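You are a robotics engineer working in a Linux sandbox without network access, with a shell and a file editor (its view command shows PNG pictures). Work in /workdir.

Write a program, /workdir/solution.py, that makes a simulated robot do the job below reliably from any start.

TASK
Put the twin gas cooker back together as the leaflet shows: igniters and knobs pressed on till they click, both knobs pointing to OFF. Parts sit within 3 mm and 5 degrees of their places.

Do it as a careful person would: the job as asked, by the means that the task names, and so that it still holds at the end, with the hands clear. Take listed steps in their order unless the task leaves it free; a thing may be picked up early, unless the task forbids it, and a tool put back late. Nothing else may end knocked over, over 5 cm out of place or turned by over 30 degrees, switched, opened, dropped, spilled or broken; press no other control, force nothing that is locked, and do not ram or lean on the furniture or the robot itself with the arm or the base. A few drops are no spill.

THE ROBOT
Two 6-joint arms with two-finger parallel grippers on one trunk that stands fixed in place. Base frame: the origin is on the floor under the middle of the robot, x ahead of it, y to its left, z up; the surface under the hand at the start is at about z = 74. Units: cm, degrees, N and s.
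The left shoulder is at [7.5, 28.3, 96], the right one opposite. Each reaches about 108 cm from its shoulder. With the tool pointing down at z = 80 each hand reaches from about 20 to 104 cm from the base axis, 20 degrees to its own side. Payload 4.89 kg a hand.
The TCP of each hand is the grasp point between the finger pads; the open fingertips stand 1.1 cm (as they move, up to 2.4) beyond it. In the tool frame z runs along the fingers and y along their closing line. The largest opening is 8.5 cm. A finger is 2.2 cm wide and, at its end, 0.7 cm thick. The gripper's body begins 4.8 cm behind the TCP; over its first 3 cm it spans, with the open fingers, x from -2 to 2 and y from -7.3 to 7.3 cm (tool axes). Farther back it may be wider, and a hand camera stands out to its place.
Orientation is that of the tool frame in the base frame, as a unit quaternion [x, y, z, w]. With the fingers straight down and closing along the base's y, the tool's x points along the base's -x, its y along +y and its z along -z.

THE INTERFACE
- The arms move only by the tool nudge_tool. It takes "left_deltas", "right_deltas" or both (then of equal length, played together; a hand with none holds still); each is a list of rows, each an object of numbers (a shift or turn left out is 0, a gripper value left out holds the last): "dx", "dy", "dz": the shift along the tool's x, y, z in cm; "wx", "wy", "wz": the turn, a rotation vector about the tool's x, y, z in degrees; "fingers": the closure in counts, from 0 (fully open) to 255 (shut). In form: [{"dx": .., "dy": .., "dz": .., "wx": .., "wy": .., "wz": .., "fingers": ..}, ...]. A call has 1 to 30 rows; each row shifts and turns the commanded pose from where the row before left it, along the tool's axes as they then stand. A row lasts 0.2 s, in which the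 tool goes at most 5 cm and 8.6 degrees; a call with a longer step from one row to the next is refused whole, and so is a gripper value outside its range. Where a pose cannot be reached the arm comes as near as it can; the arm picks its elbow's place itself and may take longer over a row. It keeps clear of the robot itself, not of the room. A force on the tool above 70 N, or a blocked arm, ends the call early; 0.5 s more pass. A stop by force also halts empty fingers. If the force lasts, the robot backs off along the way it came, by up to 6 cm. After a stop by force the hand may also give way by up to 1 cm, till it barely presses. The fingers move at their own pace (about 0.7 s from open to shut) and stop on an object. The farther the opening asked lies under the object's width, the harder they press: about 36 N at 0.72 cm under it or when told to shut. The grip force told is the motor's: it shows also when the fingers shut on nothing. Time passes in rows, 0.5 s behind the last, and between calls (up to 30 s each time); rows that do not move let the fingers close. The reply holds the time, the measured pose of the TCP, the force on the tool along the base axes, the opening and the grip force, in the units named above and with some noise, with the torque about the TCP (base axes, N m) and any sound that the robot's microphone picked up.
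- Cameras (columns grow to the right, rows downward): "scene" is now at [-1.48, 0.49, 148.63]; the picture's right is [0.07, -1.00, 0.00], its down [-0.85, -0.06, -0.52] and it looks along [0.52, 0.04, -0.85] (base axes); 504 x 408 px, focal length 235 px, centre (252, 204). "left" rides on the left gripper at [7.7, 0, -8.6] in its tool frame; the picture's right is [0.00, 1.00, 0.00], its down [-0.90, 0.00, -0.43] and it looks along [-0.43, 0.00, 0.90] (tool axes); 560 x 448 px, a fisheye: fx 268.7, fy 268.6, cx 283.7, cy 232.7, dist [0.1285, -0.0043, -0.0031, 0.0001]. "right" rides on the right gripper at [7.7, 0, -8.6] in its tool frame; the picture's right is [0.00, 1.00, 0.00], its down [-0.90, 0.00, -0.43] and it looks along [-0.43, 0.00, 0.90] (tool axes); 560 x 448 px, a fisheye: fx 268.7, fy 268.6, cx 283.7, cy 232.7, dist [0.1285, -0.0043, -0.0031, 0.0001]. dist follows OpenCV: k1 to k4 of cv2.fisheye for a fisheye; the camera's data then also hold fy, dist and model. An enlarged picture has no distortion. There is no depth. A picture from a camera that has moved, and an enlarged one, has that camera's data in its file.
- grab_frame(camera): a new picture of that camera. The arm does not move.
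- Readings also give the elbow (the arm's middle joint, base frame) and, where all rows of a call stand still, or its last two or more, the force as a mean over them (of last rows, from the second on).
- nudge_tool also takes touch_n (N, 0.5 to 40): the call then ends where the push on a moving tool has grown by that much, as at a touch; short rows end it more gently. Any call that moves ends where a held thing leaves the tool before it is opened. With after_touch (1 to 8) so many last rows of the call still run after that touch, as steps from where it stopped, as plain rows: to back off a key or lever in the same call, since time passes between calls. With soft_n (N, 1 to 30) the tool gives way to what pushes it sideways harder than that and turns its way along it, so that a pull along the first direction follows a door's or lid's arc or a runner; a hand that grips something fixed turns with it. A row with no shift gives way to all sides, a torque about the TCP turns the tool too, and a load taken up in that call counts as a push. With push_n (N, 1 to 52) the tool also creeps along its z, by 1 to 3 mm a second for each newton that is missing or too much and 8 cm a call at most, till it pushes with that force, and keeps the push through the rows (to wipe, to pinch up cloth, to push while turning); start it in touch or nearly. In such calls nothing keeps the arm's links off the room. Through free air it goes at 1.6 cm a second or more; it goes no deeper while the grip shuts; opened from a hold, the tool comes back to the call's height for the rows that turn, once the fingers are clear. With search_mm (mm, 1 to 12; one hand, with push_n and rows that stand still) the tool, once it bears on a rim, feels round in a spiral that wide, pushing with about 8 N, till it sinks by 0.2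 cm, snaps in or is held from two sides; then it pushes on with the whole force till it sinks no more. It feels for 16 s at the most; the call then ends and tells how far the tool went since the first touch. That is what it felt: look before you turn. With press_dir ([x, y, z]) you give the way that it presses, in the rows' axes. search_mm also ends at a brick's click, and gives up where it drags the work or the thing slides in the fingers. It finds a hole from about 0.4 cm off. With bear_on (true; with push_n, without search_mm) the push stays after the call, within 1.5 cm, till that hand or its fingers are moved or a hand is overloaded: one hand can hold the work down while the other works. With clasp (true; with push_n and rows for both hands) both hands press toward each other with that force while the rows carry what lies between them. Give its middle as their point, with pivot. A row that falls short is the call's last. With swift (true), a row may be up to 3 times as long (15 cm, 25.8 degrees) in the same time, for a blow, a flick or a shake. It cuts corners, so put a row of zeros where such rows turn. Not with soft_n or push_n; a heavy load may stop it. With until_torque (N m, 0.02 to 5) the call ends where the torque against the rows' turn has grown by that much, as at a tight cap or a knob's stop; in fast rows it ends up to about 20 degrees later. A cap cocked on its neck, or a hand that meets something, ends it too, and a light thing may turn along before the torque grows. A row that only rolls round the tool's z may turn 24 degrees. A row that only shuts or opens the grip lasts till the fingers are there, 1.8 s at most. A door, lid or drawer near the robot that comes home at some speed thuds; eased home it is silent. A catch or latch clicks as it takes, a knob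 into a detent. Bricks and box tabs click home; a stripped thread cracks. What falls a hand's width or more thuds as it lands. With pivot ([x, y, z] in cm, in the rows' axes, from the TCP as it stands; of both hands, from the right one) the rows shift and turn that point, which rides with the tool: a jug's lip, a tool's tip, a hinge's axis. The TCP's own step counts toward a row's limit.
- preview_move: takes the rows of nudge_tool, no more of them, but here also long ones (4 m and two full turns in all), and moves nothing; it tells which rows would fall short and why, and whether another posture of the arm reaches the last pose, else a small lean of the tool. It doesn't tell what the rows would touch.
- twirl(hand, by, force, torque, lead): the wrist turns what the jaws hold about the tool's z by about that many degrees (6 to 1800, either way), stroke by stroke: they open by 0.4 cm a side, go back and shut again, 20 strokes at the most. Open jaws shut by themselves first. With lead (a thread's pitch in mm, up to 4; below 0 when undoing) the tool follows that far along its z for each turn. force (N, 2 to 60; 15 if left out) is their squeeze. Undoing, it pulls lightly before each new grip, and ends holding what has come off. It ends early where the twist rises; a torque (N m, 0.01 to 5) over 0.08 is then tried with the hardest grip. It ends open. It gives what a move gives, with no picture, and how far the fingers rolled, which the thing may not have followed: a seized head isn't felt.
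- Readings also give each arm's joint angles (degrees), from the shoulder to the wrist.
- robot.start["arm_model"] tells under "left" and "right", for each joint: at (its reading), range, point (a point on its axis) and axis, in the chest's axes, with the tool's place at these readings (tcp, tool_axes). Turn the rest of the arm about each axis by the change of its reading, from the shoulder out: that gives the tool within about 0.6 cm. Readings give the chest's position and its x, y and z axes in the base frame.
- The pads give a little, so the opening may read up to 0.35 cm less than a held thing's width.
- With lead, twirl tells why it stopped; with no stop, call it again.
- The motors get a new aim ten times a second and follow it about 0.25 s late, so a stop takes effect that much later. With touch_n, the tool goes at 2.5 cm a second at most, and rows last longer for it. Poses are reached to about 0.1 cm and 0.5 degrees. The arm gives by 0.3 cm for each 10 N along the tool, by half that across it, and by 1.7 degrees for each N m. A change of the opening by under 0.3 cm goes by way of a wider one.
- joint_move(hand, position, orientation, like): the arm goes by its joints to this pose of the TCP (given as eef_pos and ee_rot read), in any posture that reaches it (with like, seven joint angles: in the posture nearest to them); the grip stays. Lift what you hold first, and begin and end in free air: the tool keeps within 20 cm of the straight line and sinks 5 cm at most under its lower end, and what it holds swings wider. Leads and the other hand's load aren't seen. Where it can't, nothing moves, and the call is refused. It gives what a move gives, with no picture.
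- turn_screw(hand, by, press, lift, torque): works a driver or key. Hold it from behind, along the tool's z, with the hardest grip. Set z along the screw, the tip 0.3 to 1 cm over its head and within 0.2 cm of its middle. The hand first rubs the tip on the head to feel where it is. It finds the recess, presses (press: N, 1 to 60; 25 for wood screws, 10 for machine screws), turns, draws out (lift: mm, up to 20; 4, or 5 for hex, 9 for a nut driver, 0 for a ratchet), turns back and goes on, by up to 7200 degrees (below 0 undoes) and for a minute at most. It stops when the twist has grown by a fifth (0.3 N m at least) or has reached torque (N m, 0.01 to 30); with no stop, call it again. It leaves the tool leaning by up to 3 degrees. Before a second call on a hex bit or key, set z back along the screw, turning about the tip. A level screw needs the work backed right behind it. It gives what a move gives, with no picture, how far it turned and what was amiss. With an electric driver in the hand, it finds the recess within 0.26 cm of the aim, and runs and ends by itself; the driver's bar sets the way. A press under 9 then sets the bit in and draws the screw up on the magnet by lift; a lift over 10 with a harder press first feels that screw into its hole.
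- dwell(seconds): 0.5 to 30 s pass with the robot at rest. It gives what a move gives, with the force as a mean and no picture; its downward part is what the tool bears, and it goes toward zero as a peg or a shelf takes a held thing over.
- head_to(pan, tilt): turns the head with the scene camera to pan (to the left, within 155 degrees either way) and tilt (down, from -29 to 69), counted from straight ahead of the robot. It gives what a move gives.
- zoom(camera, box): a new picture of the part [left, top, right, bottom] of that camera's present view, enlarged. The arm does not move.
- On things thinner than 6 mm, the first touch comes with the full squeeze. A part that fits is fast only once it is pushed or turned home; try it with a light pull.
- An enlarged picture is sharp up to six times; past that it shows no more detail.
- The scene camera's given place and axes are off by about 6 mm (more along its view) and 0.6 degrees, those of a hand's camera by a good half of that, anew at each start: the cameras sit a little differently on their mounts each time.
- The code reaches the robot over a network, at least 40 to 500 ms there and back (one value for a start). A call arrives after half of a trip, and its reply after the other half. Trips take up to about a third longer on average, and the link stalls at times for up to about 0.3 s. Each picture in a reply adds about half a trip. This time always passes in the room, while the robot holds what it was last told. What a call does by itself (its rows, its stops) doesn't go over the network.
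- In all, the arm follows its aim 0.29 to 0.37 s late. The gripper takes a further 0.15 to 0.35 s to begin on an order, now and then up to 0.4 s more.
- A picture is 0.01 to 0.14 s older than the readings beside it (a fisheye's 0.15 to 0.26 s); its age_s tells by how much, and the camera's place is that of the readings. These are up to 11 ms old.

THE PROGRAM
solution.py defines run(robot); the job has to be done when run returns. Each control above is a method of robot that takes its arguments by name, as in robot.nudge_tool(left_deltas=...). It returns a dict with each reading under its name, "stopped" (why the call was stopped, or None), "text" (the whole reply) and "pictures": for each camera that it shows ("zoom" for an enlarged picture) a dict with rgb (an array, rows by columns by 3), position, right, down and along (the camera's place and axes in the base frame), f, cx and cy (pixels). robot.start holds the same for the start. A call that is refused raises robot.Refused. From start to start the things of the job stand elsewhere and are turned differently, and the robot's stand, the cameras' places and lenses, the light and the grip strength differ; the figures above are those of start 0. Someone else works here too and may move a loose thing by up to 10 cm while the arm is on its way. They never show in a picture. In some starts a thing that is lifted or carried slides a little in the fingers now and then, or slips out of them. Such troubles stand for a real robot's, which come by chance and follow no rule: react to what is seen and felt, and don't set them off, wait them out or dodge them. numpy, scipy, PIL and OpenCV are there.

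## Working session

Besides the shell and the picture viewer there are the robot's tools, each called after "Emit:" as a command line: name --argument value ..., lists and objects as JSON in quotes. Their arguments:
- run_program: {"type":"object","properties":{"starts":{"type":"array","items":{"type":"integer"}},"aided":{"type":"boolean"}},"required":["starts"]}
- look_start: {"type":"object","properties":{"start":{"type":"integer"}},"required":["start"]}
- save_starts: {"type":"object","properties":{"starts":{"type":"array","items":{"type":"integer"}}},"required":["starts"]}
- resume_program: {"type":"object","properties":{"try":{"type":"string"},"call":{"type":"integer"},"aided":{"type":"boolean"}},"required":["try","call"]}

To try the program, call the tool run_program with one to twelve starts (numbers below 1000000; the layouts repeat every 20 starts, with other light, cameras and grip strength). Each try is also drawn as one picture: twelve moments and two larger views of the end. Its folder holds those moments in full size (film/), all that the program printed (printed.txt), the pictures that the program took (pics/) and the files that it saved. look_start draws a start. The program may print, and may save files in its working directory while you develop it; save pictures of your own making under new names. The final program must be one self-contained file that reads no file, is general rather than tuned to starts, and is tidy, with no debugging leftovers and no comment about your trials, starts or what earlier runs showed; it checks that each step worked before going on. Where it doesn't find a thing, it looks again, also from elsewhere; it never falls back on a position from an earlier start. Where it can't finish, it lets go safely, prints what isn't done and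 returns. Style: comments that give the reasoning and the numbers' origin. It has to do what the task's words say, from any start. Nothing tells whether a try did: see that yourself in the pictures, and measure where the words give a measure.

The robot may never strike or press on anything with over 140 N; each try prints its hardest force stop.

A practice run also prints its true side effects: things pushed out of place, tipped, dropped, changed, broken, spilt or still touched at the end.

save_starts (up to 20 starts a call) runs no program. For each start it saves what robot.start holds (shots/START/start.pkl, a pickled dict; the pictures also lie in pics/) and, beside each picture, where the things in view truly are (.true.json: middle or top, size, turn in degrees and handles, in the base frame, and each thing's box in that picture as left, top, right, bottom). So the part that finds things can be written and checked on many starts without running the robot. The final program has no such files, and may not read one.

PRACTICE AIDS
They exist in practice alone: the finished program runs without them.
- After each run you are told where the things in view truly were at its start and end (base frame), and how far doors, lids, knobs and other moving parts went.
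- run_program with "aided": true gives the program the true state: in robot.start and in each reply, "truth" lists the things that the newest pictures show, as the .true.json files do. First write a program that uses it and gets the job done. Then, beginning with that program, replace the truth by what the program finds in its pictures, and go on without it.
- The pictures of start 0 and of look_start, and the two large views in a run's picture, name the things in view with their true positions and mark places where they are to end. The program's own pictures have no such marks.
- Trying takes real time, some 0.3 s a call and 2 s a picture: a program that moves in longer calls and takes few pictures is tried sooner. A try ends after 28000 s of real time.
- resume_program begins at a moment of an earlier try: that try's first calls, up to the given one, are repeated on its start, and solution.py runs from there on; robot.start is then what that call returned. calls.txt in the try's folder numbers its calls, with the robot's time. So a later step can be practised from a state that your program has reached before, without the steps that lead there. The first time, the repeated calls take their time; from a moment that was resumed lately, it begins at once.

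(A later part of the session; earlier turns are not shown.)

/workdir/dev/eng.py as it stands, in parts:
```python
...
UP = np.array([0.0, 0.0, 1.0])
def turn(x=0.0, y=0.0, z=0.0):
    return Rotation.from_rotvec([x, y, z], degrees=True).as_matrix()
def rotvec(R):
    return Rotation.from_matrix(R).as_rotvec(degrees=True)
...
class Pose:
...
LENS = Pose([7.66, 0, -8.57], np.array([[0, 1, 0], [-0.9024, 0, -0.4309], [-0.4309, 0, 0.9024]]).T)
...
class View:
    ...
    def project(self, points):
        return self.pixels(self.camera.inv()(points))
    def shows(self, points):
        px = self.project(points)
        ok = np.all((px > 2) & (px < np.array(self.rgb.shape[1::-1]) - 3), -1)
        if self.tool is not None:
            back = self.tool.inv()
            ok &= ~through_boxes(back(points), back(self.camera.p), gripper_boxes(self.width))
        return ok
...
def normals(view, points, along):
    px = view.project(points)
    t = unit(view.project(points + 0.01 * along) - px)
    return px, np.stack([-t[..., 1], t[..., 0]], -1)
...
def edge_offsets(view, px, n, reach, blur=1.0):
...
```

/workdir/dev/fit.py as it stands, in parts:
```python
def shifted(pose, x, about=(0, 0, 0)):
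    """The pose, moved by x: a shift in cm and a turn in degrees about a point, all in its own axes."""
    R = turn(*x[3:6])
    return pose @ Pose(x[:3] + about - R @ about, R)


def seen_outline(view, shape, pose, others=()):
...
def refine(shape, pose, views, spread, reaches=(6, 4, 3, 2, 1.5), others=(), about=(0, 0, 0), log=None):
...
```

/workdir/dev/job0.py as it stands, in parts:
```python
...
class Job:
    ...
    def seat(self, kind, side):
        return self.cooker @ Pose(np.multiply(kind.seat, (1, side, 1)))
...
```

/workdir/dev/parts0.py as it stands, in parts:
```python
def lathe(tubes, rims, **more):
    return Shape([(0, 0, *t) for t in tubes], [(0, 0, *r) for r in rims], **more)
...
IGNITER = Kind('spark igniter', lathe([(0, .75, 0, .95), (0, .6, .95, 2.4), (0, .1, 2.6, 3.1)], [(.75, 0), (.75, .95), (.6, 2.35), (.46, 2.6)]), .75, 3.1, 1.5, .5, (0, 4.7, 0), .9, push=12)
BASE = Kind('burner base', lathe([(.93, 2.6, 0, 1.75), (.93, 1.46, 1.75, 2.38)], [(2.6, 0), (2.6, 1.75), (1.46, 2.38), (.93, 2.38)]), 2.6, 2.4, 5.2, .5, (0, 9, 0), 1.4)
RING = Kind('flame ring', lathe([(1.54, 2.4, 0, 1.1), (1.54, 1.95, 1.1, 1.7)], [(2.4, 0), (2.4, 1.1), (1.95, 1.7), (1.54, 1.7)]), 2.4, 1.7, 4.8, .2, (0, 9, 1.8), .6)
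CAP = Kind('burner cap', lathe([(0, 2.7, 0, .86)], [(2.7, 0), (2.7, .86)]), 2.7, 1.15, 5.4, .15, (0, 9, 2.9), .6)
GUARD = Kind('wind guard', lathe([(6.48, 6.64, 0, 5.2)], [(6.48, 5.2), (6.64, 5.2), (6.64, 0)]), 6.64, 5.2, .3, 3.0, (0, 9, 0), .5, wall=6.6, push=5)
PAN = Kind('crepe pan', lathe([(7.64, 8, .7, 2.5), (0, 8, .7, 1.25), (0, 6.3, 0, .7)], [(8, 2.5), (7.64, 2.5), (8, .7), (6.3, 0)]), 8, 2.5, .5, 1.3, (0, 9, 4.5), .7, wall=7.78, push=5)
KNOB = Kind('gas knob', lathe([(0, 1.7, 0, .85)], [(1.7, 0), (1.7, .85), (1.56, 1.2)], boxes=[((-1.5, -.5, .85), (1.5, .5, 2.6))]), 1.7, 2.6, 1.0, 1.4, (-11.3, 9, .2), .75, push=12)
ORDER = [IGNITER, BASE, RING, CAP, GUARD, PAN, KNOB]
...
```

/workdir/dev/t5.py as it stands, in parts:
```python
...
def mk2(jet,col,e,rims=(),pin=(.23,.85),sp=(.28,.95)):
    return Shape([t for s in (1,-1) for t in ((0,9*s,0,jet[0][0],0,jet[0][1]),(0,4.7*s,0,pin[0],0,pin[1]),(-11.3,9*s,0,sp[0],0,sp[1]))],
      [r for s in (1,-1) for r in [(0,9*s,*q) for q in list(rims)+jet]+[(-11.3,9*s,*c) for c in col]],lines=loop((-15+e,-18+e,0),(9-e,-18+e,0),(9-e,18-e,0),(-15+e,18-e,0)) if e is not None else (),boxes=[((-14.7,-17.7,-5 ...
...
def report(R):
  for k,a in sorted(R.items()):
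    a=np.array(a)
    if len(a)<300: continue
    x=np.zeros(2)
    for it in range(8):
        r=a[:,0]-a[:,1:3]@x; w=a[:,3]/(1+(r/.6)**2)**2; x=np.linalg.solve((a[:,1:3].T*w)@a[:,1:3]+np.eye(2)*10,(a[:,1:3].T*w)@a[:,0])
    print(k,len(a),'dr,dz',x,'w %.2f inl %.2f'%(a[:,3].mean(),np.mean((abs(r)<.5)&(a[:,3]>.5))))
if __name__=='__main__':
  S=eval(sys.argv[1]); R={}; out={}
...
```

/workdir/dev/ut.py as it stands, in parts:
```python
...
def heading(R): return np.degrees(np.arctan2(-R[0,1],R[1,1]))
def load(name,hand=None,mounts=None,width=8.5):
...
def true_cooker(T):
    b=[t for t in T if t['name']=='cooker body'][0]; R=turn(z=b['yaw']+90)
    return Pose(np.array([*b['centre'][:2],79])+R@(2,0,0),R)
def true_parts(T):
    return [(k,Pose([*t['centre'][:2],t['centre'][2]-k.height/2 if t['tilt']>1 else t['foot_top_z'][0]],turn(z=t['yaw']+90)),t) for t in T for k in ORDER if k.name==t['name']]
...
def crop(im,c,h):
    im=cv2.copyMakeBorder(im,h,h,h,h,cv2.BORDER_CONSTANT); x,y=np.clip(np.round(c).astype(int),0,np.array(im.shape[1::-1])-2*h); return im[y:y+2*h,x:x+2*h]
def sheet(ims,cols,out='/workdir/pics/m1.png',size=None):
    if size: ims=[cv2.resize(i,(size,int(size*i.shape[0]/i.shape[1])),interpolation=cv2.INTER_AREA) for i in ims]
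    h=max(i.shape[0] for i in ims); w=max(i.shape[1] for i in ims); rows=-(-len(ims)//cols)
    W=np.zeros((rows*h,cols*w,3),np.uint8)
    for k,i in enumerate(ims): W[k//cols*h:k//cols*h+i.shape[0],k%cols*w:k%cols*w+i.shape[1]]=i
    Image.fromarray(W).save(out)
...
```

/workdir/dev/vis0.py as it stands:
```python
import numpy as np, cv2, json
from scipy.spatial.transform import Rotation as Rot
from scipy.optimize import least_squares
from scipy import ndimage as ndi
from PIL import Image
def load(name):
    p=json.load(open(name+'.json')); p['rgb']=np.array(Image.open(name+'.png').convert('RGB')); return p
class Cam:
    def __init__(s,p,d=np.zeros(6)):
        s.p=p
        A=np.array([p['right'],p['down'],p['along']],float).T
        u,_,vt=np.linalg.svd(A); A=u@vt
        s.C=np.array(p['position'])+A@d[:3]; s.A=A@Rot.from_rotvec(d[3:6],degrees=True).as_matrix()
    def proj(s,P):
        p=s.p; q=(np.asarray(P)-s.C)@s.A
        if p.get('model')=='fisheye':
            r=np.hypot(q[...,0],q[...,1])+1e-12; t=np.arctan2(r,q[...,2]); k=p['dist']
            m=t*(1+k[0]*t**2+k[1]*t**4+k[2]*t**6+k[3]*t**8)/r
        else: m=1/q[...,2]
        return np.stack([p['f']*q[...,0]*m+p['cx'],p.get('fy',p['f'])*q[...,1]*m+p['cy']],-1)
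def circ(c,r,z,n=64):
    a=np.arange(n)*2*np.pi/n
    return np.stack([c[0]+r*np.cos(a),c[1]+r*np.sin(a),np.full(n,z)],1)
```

View /workdir/pics/m1.png

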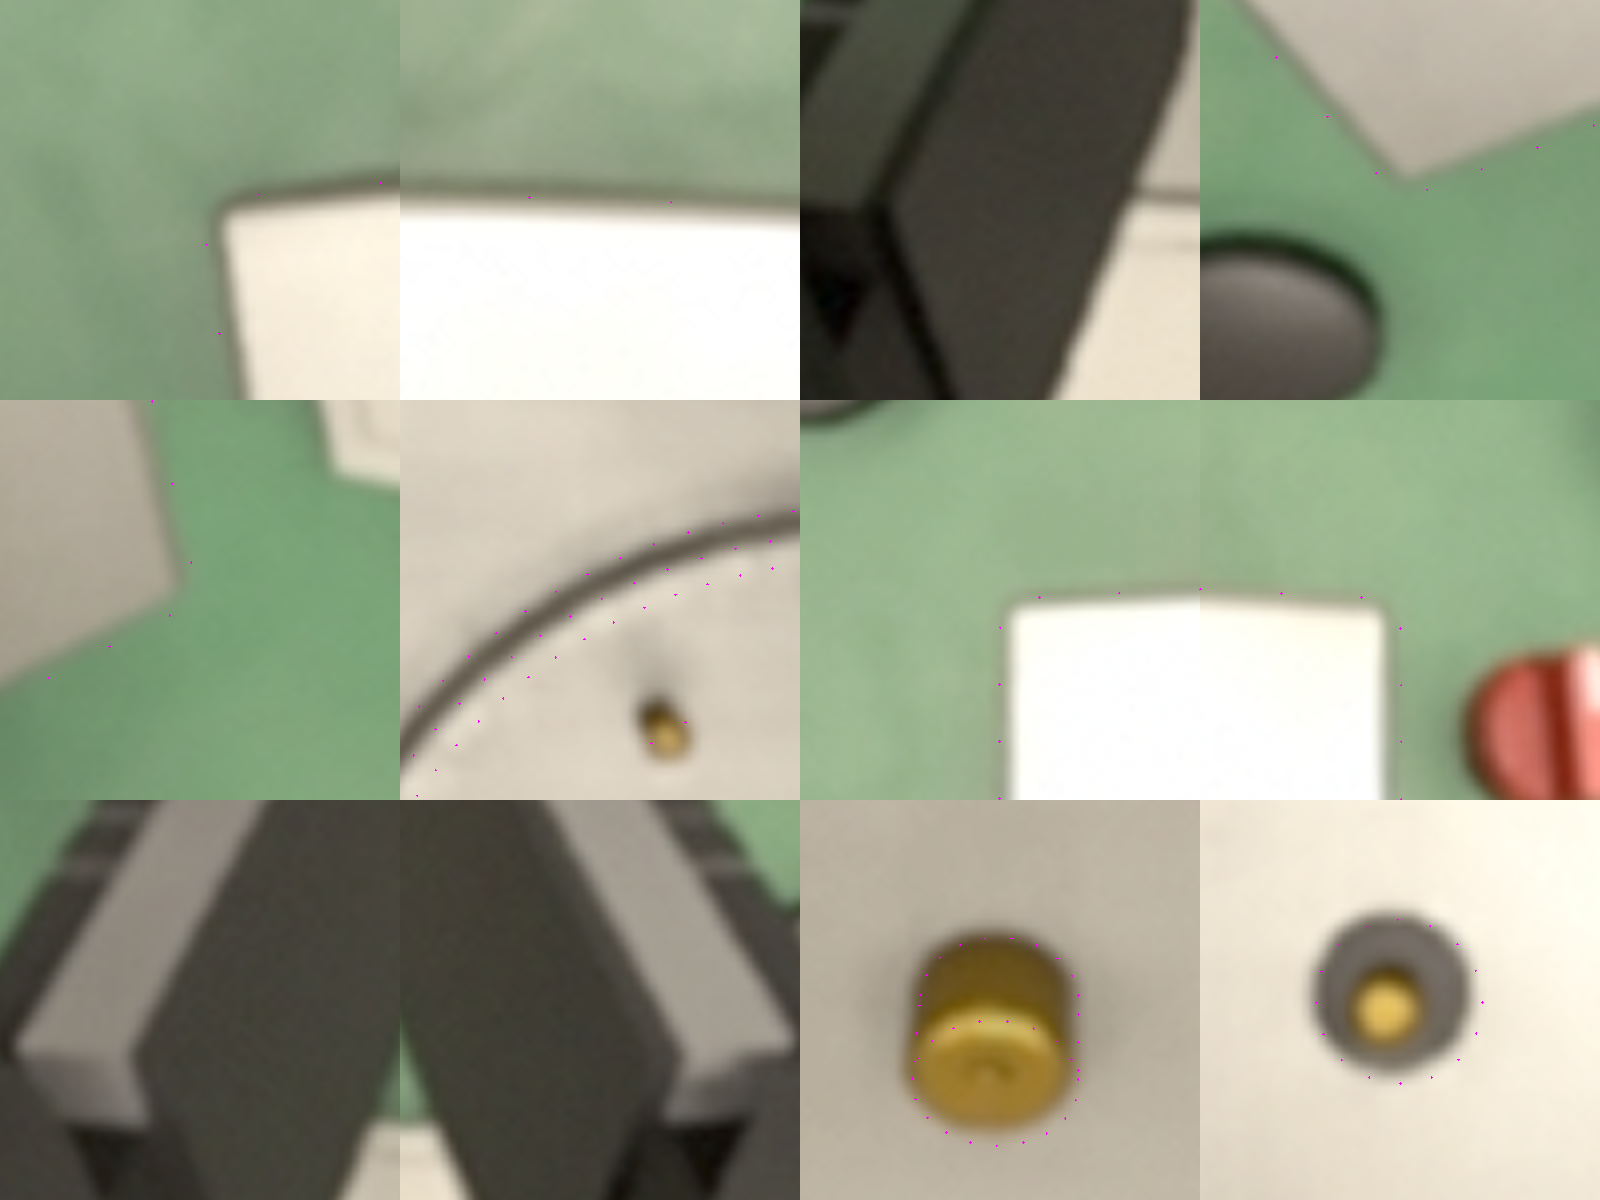

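```bash
cd /workdir/dev; for v in tcp mix cam; do python ba2.py f $v 0;python ba2.py z $v 0.5; done; cat > t8.py <<'E'
from t5 import *
for kind in 'fz':
  V=[load(f'../runs/006_start0/v{k}_{kind}','right') for k in range(11)]
  S=mk2([(.85,1.3),(.85,0)],[(.7,.1)],None)
  c=Pose([54.42,5.92,79],turn(z=-.27)); log=[]
  c,m=refine(S,c,V,[2,2,2,0,0,3,.3,.3,.3,.4,.4,.4],(4,3,2,2,2,2),log=log)
  print(kind,c.p,'%.2f'%heading(c.R),m)
  for v in V:
      v.camera=shifted(v.camera,m)
      out=[]
      for s in (1,-1):
        for name,sh,at in (('jet',lathe([(0,.85,0,1.3)],[(.85,1.3),(.85,0)]),(0,9*s,0)),('col',lathe([(0,.28,0,.95)],[(.7,.1)]),(-11.3,9*s,0))):
          p=c@Pose(at)
          if not v.shows(p.p[None])[0]: out.append('      -       '); continue
          q,_=refine(sh,p,[v],[1,1],(3,2,2)); out.append('%s%+.2f,%+.2f'%(name,*(q.p-p.p)[:2]))
      print(v.name[-5:],*out)
E
python t8.py
```

```text
f tcp 0.0 38 0.303 cen 0.171 [ 5.4421e+01  5.9160e+00 -2.9900e-01  9.0280e+00  7.9000e-01  8.0357e+01
  4.7130e+00  4.0000e-03  1.6000e-01  7.9829e+01  7.9087e+01] [-0.111  0.044 -0.159 -0.096  0.105  0.17 ]
z tcp 0.5 39 0.382 cen 0.283 [ 5.4434e+01  5.9260e+00 -2.5600e-01  9.0440e+00  8.4100e-01  8.0360e+01
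  4.7240e+00 -4.0000e-03  2.2000e-01  7.9877e+01  7.9026e+01] [-0.155  0.053 -0.231  0.065  0.044  0.156]
f mix 0.0 38 0.284 cen 0.137 [ 5.4416e+01  5.8830e+00 -4.0600e-01  9.0040e+00  7.8900e-01  8.0367e+01
  4.7020e+00  6.0000e-03  1.6000e-01  7.9844e+01  7.9102e+01] [-0.081  0.047 -0.112 -0.117  0.031  0.28 ]
z mix 0.5 39 0.327 cen 0.205 [ 5.4430e+01  5.8900e+00 -3.7400e-01  9.0180e+00  8.3900e-01  8.0372e+01
  4.7110e+00 -1.0000e-03  2.2000e-01  7.9892e+01  7.9043e+01] [-0.113  0.056 -0.18   0.045 -0.055  0.276]
f cam 0.0 38 0.298 cen 0.162 [ 5.4358e+01  6.0090e+00 -6.9000e-02  9.0170e+00  7.9000e-01  8.0280e+01
  4.7080e+00  1.0000e-02  1.6100e-01  7.9755e+01  7.9014e+01] [-0.122  0.066 -0.1   -0.092  0.142 -0.011]
z cam 0.5 39 0.347 cen 0.235 [ 5.4372e+01  6.0160e+00 -3.0000e-02  9.0290e+00  8.3900e-01  8.0278e+01
  4.7160e+00  0.0000e+00  2.2100e-01  7.9793e+01  7.8946e+01] [-0.146  0.082 -0.154  0.085  0.041 -0.027]
f [54.398  5.909 78.98 ] -0.14 [-0.07   0.102 -0.085  0.021  0.022  0.047]
/v0_f jet+0.00,-0.01 col+0.01,-0.00 jet-0.03,-0.01 col-0.01,-0.01
/v1_f jet-0.01,-0.01 col+0.00,-0.02 jet-0.03,-0.00 col+0.01,+0.01
/v2_f jet-0.05,-0.09       -        jet+0.01,+0.01 col-0.00,+0.01
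/v3_f jet+0.03,+0.02 col-0.02,-0.04 jet+0.03,+0.00 col+0.03,+0.02
/v4_f jet-0.00,+0.01 col-0.02,+0.01 jet+0.00,-0.03 col-0.01,+0.02
/v5_f jet-0.07,-0.01 col-0.02,+0.03 jet-0.03,+0.04 col+0.01,+0.02
/v6_f       -        col-0.00,-0.02 jet-0.06,+0.02 col+0.01,-0.04
/v7_f       -        col+0.01,+0.01 jet+0.02,+0.01 col-0.00,+0.01
/v8_f       -        col-0.00,-0.01 jet-0.11,-0.01 col-0.00,-0.00
/v9_f jet+0.01,+0.05 col+0.04,+0.06 jet-0.00,+0.01 col+0.00,+0.03
v10_f jet+0.02,+0.01 col+0.05,+0.04 jet+0.00,-0.05 col+0.02,-0.03
z [54.402  5.911 78.976] -0.19 [-0.094  0.092 -0.11   0.136 -0.075  0.099]
/v0_z jet+0.00,+0.01 col+0.01,-0.04 jet-0.02,-0.01 col-0.00,-0.01
/v1_z       -              -        jet-0.03,-0.00 col+0.00,-0.00
/v2_z jet-0.02,-0.02       -        jet-0.01,-0.00 col-0.00,-0.01
/v3_z jet+0.02,+0.01       -        jet+0.02,+0.01 col+0.04,+0.02
/v4_z       -        col-0.03,-0.00 jet-0.02,-0.03 col-0.00,-0.00
/v5_z jet-0.02,+0.03 col-0.02,+0.02 jet-0.03,+0.03 col-0.00,+0.03
/v6_z       -              -        jet+0.00,-0.01 col+0.00,-0.01
/v7_z       -        col+0.01,-0.01 jet+0.01,+0.02 col+0.02,+0.01
/v8_z       -        col-0.01,-0.03 jet-0.03,-0.02 col-0.02,-0.01
/v9_z jet+0.01,+0.04 col+0.01,+0.02 jet+0.01,+0.01 col+0.01,+0.03
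v10_z jet+0.05,-0.02 col+0.03,-0.00 jet+0.01,-0.04 col-0.00,-0.00
```

```bash
cd /workdir/dev; cat > t10.py <<'E'
from ut import *
for r in ('010_start201','011_start203','011_start204','011_start210'):
  for h in ('left','right'):
    D=[];A=[];Rs=[]
    for f in sorted(glob.glob(f'../runs/{r}/[0-9]*.json')):
        p=json.load(open(f))
        if p['hand']!=h: continue
        tool=Pose(p[h+'_pos'],Rotation.from_quat(p[h+'_rot']).as_matrix()); cam=tool@LENS
        D.append(np.array(p['position'])-cam.p); Rc=np.array([p['right'],p['down'],p['along']]).T
        A.append(rotvec(Rc@cam.R.T)); Rs.append(tool.R)
    D=np.array(D);A=np.array(A);Rs=np.array(Rs)
    J=np.concatenate([np.tile(np.eye(3),(len(D),1,1)),Rs],2).reshape(-1,6)
    x=np.linalg.lstsq(J,D.ravel(),rcond=0.05)[0]; y=np.linalg.lstsq(J,A.ravel(),rcond=0.05)[0]
    print(r,h,len(D),'pos base/tool',x,'res',(D.ravel()-J@x).std().round(3),'rot',y,(A.ravel()-J@y).std().round(3))
E
python t10.py
```

```text
010_start201 left 41 pos base/tool [ 0.137  0.028  0.001  0.018 -0.     0.   ] res 0.016 rot [-0.046 -0.022  0.01  -0.016  0.046 -0.01 ] 0.043
010_start201 right 43 pos base/tool [-0.086  0.106 -0.038  0.014 -0.003  0.041] res 0.015 rot [ 0.009 -0.029  0.008  0.019  0.057 -0.009] 0.041
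011_start203 left 44 pos base/tool [ 0.077 -0.042  0.008  0.018  0.003 -0.007] res 0.017 rot [-0.103 -0.099  0.032  0.022  0.058 -0.032] 0.045
011_start203 right 34 pos base/tool [ 0.003  0.096 -0.016  0.022 -0.004  0.018] res 0.017 rot [-0.143 -0.081  0.034 -0.018  0.04  -0.038] 0.035
011_start204 left 44 pos base/tool [-0.071 -0.081  0.007  0.015  0.011 -0.006] res 0.016 rot [ 0.035  0.018 -0.024  0.011  0.052  0.024] 0.039
011_start204 right 34 pos base/tool [ 0.087 -0.035 -0.02   0.011  0.001  0.021] res 0.017 rot [ 0.019  0.015 -0.026 -0.004  0.05   0.026] 0.046
011_start210 left 45 pos base/tool [ 0.133 -0.036  0.002  0.027  0.005 -0.   ] res 0.017 rot [-0.084  0.02  -0.033  0.013  0.026  0.033] 0.043
011_start210 right 48 pos base/tool [-0.032  0.135 -0.036  0.01  -0.004  0.036] res 0.016 rot [-0.15  -0.018 -0.033 -0.043  0.06   0.031] 0.045
```

```bash
cd /workdir/runs; grep -H -i -E "lost|moved|bad grip|slide|gave up" 009*/printed.txt 010*/printed.txt 011*/printed.txt 013*/printed.txt | cut -c1-200 | grep -v -E "slide (guard|pan)" | head -70
```

```text
010_start201/printed.txt:moved ring [-4.5  4.9  0. ]
010_start201/printed.txt:slide cap [-0.04 -0.24  0.01] 0
010_start201/printed.txt:LOST guard from [ 66. -31.  74.] at [ 66. -31.  77.] to (array([ 66.1, -31.4,  74. ]), 0)
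011_start202/printed.txt:bad grip igniter 0.0
011_start202/printed.txt:bad grip igniter 0.0
011_start202/printed.txt:bad grip igniter 0.0
011_start202/printed.txt:bad grip igniter 0.0
011_start202/printed.txt:bad grip igniter 0.0
011_start202/printed.txt:gave up attempts spark igniter
011_start203/printed.txt:slide ring [-0.01  0.01  0.42] 0
011_start205/printed.txt:LOST pan from [ 50. -46.  74.] at [ 61. -24.  87.] to (array([ 55.9, -30.6,  74. ]), 0)
011_start205/printed.txt:slide knob [ 0.02 -0.1   0.  ] 2
011_start205/printed.txt:slide knob [-0.03 -0.01 -0.09] 2
011_start205/printed.txt:slide knob [ 0.07  0.1  -0.03] 2
011_start205/printed.txt:gave up attempts gas knob
011_start207/printed.txt:bad grip ring 0.0
011_start207/printed.txt:bad grip ring 0.0
011_start207/printed.txt:bad grip ring 0.0
011_start207/printed.txt:bad grip ring 0.01
011_start207/printed.txt:bad grip ring 0.0
011_start207/printed.txt:gave up attempts flame ring
011_start208/printed.txt:bad grip base 0.0
011_start208/printed.txt:bad grip base 0.01
011_start208/printed.txt:bad grip base 0.05
011_start208/printed.txt:bad grip base 0.0
011_start208/printed.txt:bad grip base 0.0
011_start208/printed.txt:gave up attempts burner base
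011_start210/printed.txt:LOST cap from [76. 29. 74.] at [68. 28. 84.] to (array([75.2, 27.1, 74. ]), 0)
011_start210/printed.txt:LOST pan from [ 44. -45.  74.] at [ 44. -45.  76.] to (array([ 43.6, -44.4,  74. ]), 0)
011_start210/printed.txt:LOST pan from [ 44. -44.  74.] at [ 45. -42.  85.] to (array([ 42.9, -45.1,  74. ]), 0)
011_start212/printed.txt:bad grip ring 0.0
011_start212/printed.txt:bad grip ring 0.0
011_start212/printed.txt:bad grip ring 0.04
011_start212/printed.txt:bad grip ring 0.01
011_start212/printed.txt:bad grip ring 0.0
011_start212/printed.txt:gave up attempts flame ring
011_start214/printed.txt:LOST base from [ 55. -26.  74.] at [ 55. -26.  77.] to (array([ 55.2, -25.4,  74. ]), 0)
011_start214/printed.txt:bad grip ring 0.0
011_start214/printed.txt:bad grip ring 0.02
011_start214/printed.txt:bad grip ring 0.0
011_start214/printed.txt:bad grip ring 0.0
011_start214/printed.txt:bad grip ring 0.02
011_start214/printed.txt:gave up attempts flame ring
011_start216/printed.txt:slide igniter [-0.04  0.19 -0.03] 1
011_start216/printed.txt:moved cap [-2.7  6.4  0. ]
011_start216/printed.txt:bad grip pan 0.0
011_start216/printed.txt:bad grip pan 0.01
011_start216/printed.txt:bad grip pan 0.0
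011_start216/printed.txt:bad grip pan 0.0
011_start216/printed.txt:bad grip pan 0.04
011_start216/printed.txt:gave up attempts crepe pan
011_start219/printed.txt:LOST pan from [ 39. -42.  74.] at [ 39. -42.  84.] to (array([ 36.6, -42.1,  74. ]), 0)
011_start219/printed.txt:bad grip pan 0.0
011_start219/printed.txt:bad grip pan 0.0
011_start219/printed.txt:bad grip pan 0.03
011_start219/printed.txt:bad grip pan 0.01
011_start219/printed.txt:gave up attempts crepe pan
013_start214/printed.txt:gave up no plan
013_start216/printed.txt:bad grip guard 0.02
013_start219/printed.txt:moved guard [-0.9 -5.   0. ]
```

```bash
cd /workdir/dev; cat > t11.py <<'E'
from t5 import *
S=mk2([(.85,1.3),(.85,0)],[(.7,.1)],None)
out={}
for r in sorted(glob.glob('../runs/01[01]_*')):
    fs=sorted(glob.glob(r+'/*_cal.png')+glob.glob(r+'/*igniter_end.png'))
    if len(fs)<6: continue
    vs=[load(f) for f in fs]; M2={}; C2={}
    for h in('left','right'):
        V=[v for v in vs if v.hand==h]; c=true_cooker(V[0].truth)
        c,m=refine(S,c,V,[2,2,0,0,0,3,.3,.3,.3,.4,.4,.4],(12,10,8,6,4,3,2,2,2,2))
        M2[h]=m.tolist(); C2[h]=(c.p,c.R)
    tr=true_cooker(vs[0].truth); out[r]=(M2,C2)
    print(r[-3:],C2['left'][0][:2]-tr.p[:2],'L-R',(C2['left'][0]-C2['right'][0])[:2],'%.2f'%(heading(C2['left'][1])-heading(C2['right'][1])),np.array(M2['left']),np.array(M2['right']))
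pickle.dump(out,open('cal3.pkl','wb'))
E
time python t11.py
```

```text
201 [ 0.056 -0.044] L-R [0.031 0.013] 0.23 [ 0.009  0.072 -0.137  0.319 -0.268 -0.075] [-0.021 -0.146 -0.713  0.076  0.028 -0.02 ]
202 [0.09  0.044] L-R [0.026 0.058] 0.08 [-0.116 -0.223  0.174  0.35  -0.178 -0.04 ] [ 0.015 -0.097 -0.518 -0.13   0.037  0.036]
203 [-0.03   0.016] L-R [-0.    -0.037] -0.07 [-0.055  0.221  0.18  -0.305 -0.069  0.002] [ 0.023 -0.269 -0.699  0.084 -0.005  0.007]
204 [0.013 0.003] L-R [-0.003  0.023] 0.13 [-0.172  0.107 -0.354  0.225 -0.22  -0.27 ] [ 0.097  0.014 -0.06  -0.128  0.16   0.127]
205 [0.005 0.03 ] L-R [-0.011  0.042] 0.14 [ 0.01   0.373  0.196 -0.112 -0.069 -0.146] [-0.105  0.231  0.047  0.089 -0.129  0.289]
207 [-0.02   0.002] L-R [0.01  0.009] 0.29 [-0.019  0.079  0.036  0.157  0.068  0.147] [-0.06   0.215  0.309 -0.198 -0.134 -0.071]
208 [-0.043 -0.02 ] L-R [-0.012 -0.047] -0.48 [ 0.265  0.072  0.612  0.053 -0.269  0.209] [ 0.248 -0.355  0.069  0.507  0.183 -0.035]
210 [ 0.024 -0.   ] L-R [0.003 0.01 ] 0.19 [ 0.137  0.22   0.669 -0.035 -0.168  0.022] [-0.03   0.173  0.231  0.147 -0.177  0.196]
212 [ 0.005 -0.056] L-R [0.018 0.022] 0.18 [-0.05  -0.067 -0.487 -0.087 -0.157  0.056] [ 0.051  0.17   0.37   0.235 -0.148  0.467]
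214 [ 0.022 -0.005] L-R [0.01  0.025] 0.27 [-0.143  0.043 -0.383  0.297 -0.358 -0.082] [-0.042  0.259  0.173  0.051 -0.021  0.348]
216 [-0.014  0.009] L-R [-0.021  0.065] 0.26 [-0.047  0.21  -0.434 -0.377 -0.356  0.259] [ 0.211 -0.078 -0.068  0.299  0.051  0.174]
219 [0.014 0.034] L-R [0.016 0.033] 0.16 [-0.089  0.053 -0.3    0.263 -0.502  0.087] [ 0.061  0.029 -0.289  0.236 -0.018  0.245]
real	0m8.505s
user	0m8.455s
sys	0m0.176s
```

```bash
cd /workdir/dev; cat > t12.py <<'E'
from ut import *
import pickle
cal=pickle.load(open('cal3.pkl','rb'))
tag=sys.argv[1]; runs=sys.argv[2].split(','); kinds=[k for k in ORDER if k.name.split()[1] in sys.argv[3].split(',')]
ims=[]
for k in kinds:
  for r in runs:
    r=glob.glob('../runs/01[01]_start'+r)[0]
    for f in sorted(glob.glob(f'{r}/*{k.name.split()[1]}_{tag}.png'))[-1:]:
        v=load(f,None,cal[r][0])
        _,p,t=min([a for a in true_parts(v.truth) if a[0] is k],key=lambda a:np.linalg.norm(a[1].p-v.tool.p))
        if tag in('over','overz'): p.p[2]=t['centre'][2]-k.height/2
        q,_=refine(k.shape,p,[v],[.3,.3,.03 if tag=='pre' else .1,0,0,3*(k is KNOB)],(4,3,2,2))
        print(k.name,r[-3:],q.p-p.p)
        d=np.linalg.norm(p.p-v.camera.p); h=(max(k.radius,k.height/2)*1.35+.2)/d*v.f[0]; up=200/h
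        im=cv2.resize((255*(v.rgb/255)**.6).astype(np.uint8),None,fx=up,fy=up,interpolation=cv2.INTER_CUBIC)
        P,T=seen_outline(v,k.shape,q)
        for a in v.project(q(P)): cv2.circle(im,tuple(int(round(c*16)) for c in (a+0.5)*up-0.5),20,(255,0,255),-1,shift=4)
        ims.append(crop(im,(v.project(q([0,0,k.height/2]))+.5)*up,200))
sheet(ims,len(runs))
E
python t12.py grip 201,203,204,210 igniter,base,ring,cap
```

```text
spark igniter 201 [-0.022 -0.005 -0.01 ]
spark igniter 203 [ 0.089  0.098 -0.06 ]
spark igniter 204 [0.082 0.057 0.01 ]
spark igniter 210 [ 0.142 -0.008 -0.036]
burner base 201 [ 0.152 -0.054 -0.002]
burner base 203 [0.05 0.02 0.02]
burner base 204 [0.034 0.016 0.024]
burner base 210 [ 0.073 -0.025  0.023]
flame ring 201 [ 0.116 -0.033 -0.063]
flame ring 203 [ 0.087 -0.043 -0.005]
flame ring 204 [ 0.132 -0.025 -0.032]
flame ring 210 [-0.006  0.02   0.019]
burner cap 201 [0.067 0.071 0.014]
burner cap 203 [0.047 0.043 0.081]
burner cap 204 [0.03  0.044 0.097]
burner cap 210 [0.065 0.007 0.065]
```

View /workdir/pics/m1.png

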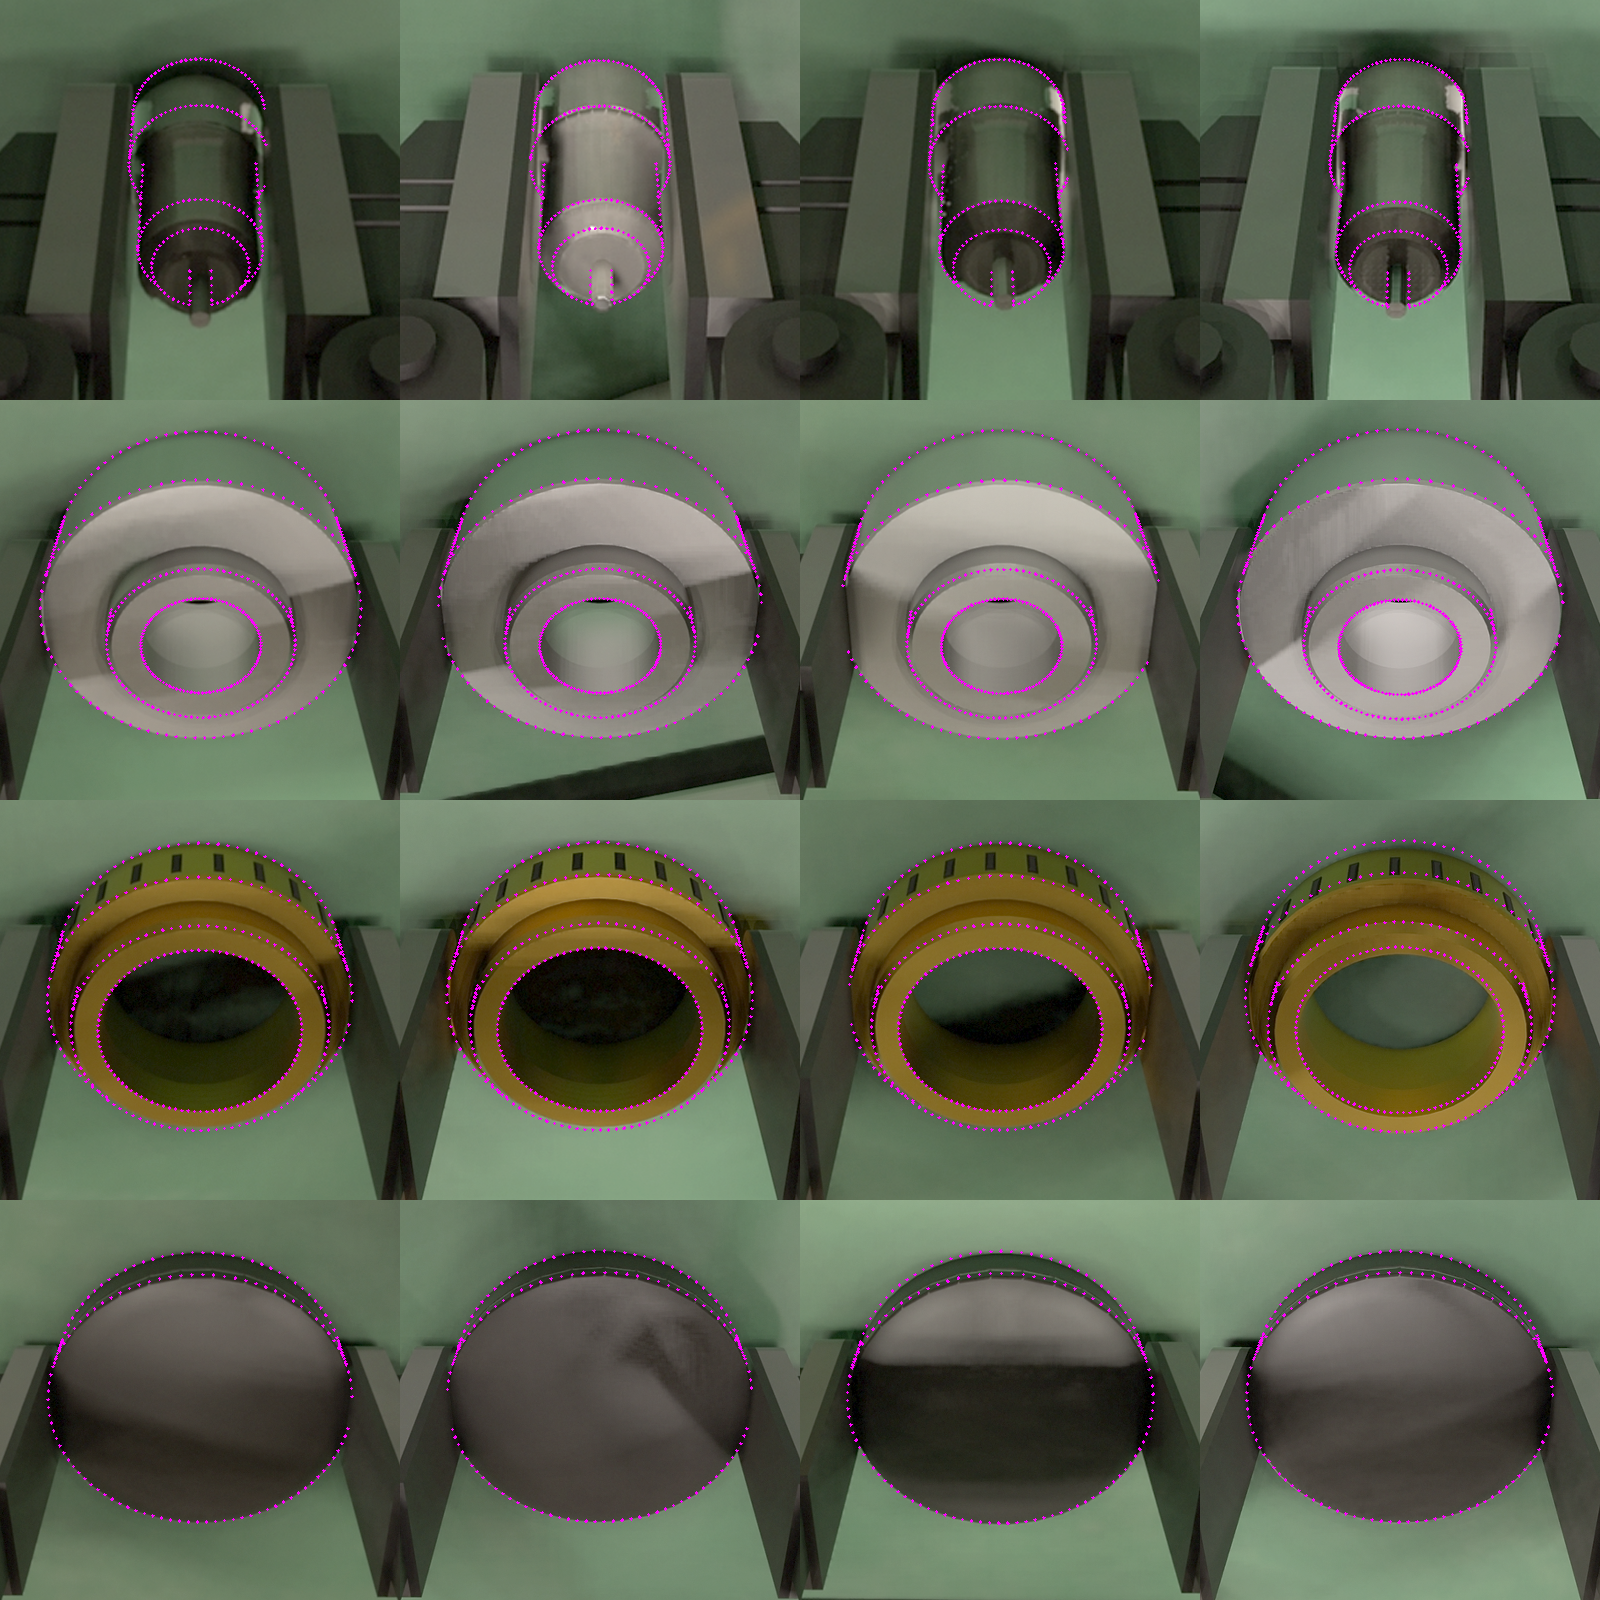

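```bash
cd /workdir/dev; cat > tune.py <<'E'
from ut import *
import pickle
cal=pickle.load(open('cal3.pkl','rb'))
def data(k,tags):
    out=[]
    for r in cal:
        for tag in tags:
          for f in sorted(glob.glob(f'{r}/*{k.name.split()[1]}_{tag}.png'))[:2]:
            v=load(f,None,cal[r][0]); c=[a for a in true_parts(v.truth) if a[0] is k]
            if not c: continue
            _,p,t=min(c,key=lambda a:np.linalg.norm(a[1].p-v.tool.p))
            if np.linalg.norm((p.p-v.tool.p)[:2])>k.wall+1 or t['tilt']>1: continue
            if tag=='end': p.p[2]=79+k.seat[2]
            out.append((v,p))
    return out
def tune(k,tubes,rims,tags,**more):
    D=data(k,tags); rims=np.array(rims,float); off=np.zeros((len(D),3)); nr=len(rims); r0=rims.copy()
    for reach in (3,2,2,1.5,1.5):
        S=lathe(tubes,[tuple(r) for r in rims],**more); Js=[];G=[];W=[];I=[]
        for i,(v,p) in enumerate(D):
            q=Pose(p.p+off[i],p.R); P,T=seen_outline(v,S,q); rr=np.hypot(P[:,0],P[:,1])
            d=np.hypot(rr[:,None]-rims[:,0],P[:,2:]-rims[:,1]); idx=d.argmin(1); keep=d.min(1)<1e-6; P,T,idx,rr=P[keep],T[keep],idx[keep],rr[keep]
            px,n=normals(v,q(P),T@q.R.T); gap,pw=edge_offsets(v,px,n,reach*v.zoom,.7*v.zoom)
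            K=lambda o:((v.project(q(P)+.01*o)-px)*n).sum(1)*100/v.zoom
            J=np.zeros((len(P),2*nr+3*len(D))); a=np.arange(len(P))
            J[a,2*idx]=K(np.c_[P[:,:2]/rr[:,None],0*rr]@q.R.T); J[a,2*idx+1]=K(UP)
            for j in range(3): J[:,2*nr+3*i+j]=K(np.eye(3)[j])
            Js.append(J);G.append(gap/v.zoom);W.append(pw**2/(pw**2+(.12/v.zoom)**2)); I.append(idx)
        J,g,w0,I=np.vstack(Js),np.concatenate(G),np.concatenate(W),np.concatenate(I); x=np.zeros(J.shape[1])
        cur=np.r_[(rims-r0).ravel(),off.ravel()]; pr=np.r_[np.full(2*nr,.1),np.tile([.04,.04,.025],len(D))]**-2*6
        for s in reach*np.array([.6,.4,.3,.3]):
            w=w0/(1+((g-J@x)/s)**2)**2/4; x=np.linalg.solve(J.T@(w[:,None]*J)+np.diag(pr),J.T@(w*g)-pr*cur)
        rims+=x[:2*nr].reshape(-1,2); off+=x[2*nr:].reshape(-1,3); res=g-J@x
    print(k.name,len(D),'off mean',off.mean(0),'std',off.std(0))
    for j in range(nr): print('  ',r0[j],rims[j],(I==j).sum(),'w %.2f inl %.2f'%(w0[I==j].mean(),np.mean((abs(res[I==j])<.5)&(w0[I==j]>.5))))
if __name__=='__main__':
  T=('pre','grip')
  tune(IGNITER,[(0,.72,0,.9),(0,.57,.9,2.35),(0,.1,2.6,3.1)],[(.75,0),(.75,.95),(.6,2.35),(.46,2.6)],T)
  tune(BASE,[(.96,2.55,0,1.72),(.96,1.38,1.75,2.35)],[(2.6,0),(2.6,1.78),(1.46,1.8),(1.40,2.4),(.93,2.4)],T)
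  tune(RING,[(1.57,2.35,0,1.07),(1.57,1.85,1.1,1.67)],[(2.4,0),(2.4,1.1),(1.95,1.1),(1.87,1.7),(1.54,1.7),(1.54,0)],T)
  tune(CAP,[(0,2.62,0,.8)],[(2.7,0),(2.67,.9)],T)
  tune(GUARD,[(6.52,6.6,0,5.17)],[(6.48,5.2),(6.66,5.2),(6.64,0),(6.48,0)],T)
  tune(PAN,[(7.68,7.95,.75,2.45),(0,7.9,.75,1.2),(0,6.3,0,.7)],[(8,2.5),(7.64,2.5),(8,.7),(6.3,0),(7.6,1.25)],T)
E
time python tune.py; python t12.py grip 201,203,204,210 guard,pan,knob
```

```text
spark igniter 46 off mean [ 0.001 -0.     0.   ] std [0.004 0.003 0.001]
   [0.75 0.  ] [0.714 0.041] 1238 w 0.83 inl 0.35
   [0.75 0.95] [0.731 0.975] 1603 w 0.80 inl 0.34
   [0.6  2.35] [0.591 2.416] 1832 w 0.78 inl 0.32
   [0.46 2.6 ] [0.425 2.632] 1402 w 0.63 inl 0.24
burner base 42 off mean [ 0.002 -0.001  0.   ] std [0.011 0.011 0.003]
   [2.6 0. ] [ 2.592 -0.003] 1692 w 0.76 inl 0.36
   [2.6  1.78] [2.583 1.791] 3514 w 0.82 inl 0.43
   [1.46 1.8 ] [1.487 1.827] 1763 w 0.83 inl 0.40
   [1.4 2.4] [1.373 2.438] 2895 w 0.74 inl 0.39
   [0.93 2.4 ] [0.933 2.443] 2611 w 0.72 inl 0.43
flame ring 35 off mean [ 0.002 -0.002  0.   ] std [0.02  0.014 0.006]
   [2.4 0. ] [2.378 0.044] 1388 w 0.95 inl 0.61
   [2.4 1.1] [2.38  1.077] 2760 w 0.88 inl 0.48
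   [1.95 1.1 ] [1.985 1.13 ] 1642 w 0.90 inl 0.56
   [1.87 1.7 ] [1.873 1.739] 2694 w 0.90 inl 0.57
   [1.54 1.7 ] [1.524 1.741] 2495 w 0.94 inl 0.66
   [1.54 0.  ] [1.567 0.094] 1177 w 0.85 inl 0.51
burner cap 27 off mean [0.001 0.    0.   ] std [0.004 0.004 0.001]
   [2.7 0. ] [2.692 0.017] 1198 w 0.82 inl 0.45
   [2.67 0.9 ] [2.661 0.954] 2473 w 0.86 inl 0.47
wind guard 28 off mean [ 0.001 -0.001  0.   ] std [0.003 0.004 0.001]
   [6.48 5.2 ] [6.415 5.199] 1760 w 0.95 inl 0.45
   [6.66 5.2 ] [6.586 5.22 ] 1831 w 0.95 inl 0.42
   [6.64 0.  ] [6.588 0.008] 774 w 0.83 inl 0.41
   [6.48 0.  ] [ 6.477 -0.017] 1297 w 0.79 inl 0.45
crepe pan 25 off mean [ 0.001 -0.001  0.   ] std [0.004 0.004 0.001]
   [8.  2.5] [7.976 2.485] 1693 w 0.94 inl 0.41
   [7.64 2.5 ] [7.616 2.503] 1702 w 0.89 inl 0.41
   [8.  0.7] [7.985 0.7  ] 634 w 0.49 inl 0.10
   [6.3 0. ] [6.3 0. ] 0 w nan inl nan
   [7.6  1.25] [7.532 1.298] 1366 w 0.85 inl 0.32
wind guard 201 [ 0.101  0.094 -0.013]
wind guard 203 [ 0.074 -0.003 -0.029]
wind guard 204 [ 0.035  0.08  -0.034]
wind guard 210 [ 0.028  0.081 -0.016]
crepe pan 201 [ 0.101  0.105 -0.001]
crepe pan 203 [ 0.071 -0.006 -0.003]
crepe pan 204 [ 0.026  0.056 -0.032]
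crepe pan 210 [ 0.054 -0.009  0.004]
gas knob 201 [-0.013  0.139  0.009]
gas knob 203 [0.028 0.008 0.012]
gas knob 204 [ 0.026 -0.124  0.002]
gas knob 210 [-0.114  0.049  0.005]/workdir/dev/tune.py:35: RuntimeWarning: Mean of empty slice.
  for j in range(nr): print('  ',r0[j],rims[j],(I==j).sum(),'w %.2f inl %.2f'%(w0[I==j].mean(),np.mean((abs(res[I==j])<.5)&(w0[I==j]>.5))))
numpy/_core/_methods.py:144: RuntimeWarning: invalid value encountered in scalar divide
  ret = ret.dtype.type(ret / rcount)
numpy/_core/fromnumeric.py:3860: RuntimeWarning: Mean of empty slice.
  return _methods._mean(a, axis=axis, dtype=dtype,

real	0m13.187s
user	0m15.707s
sys	0m0.626s
```

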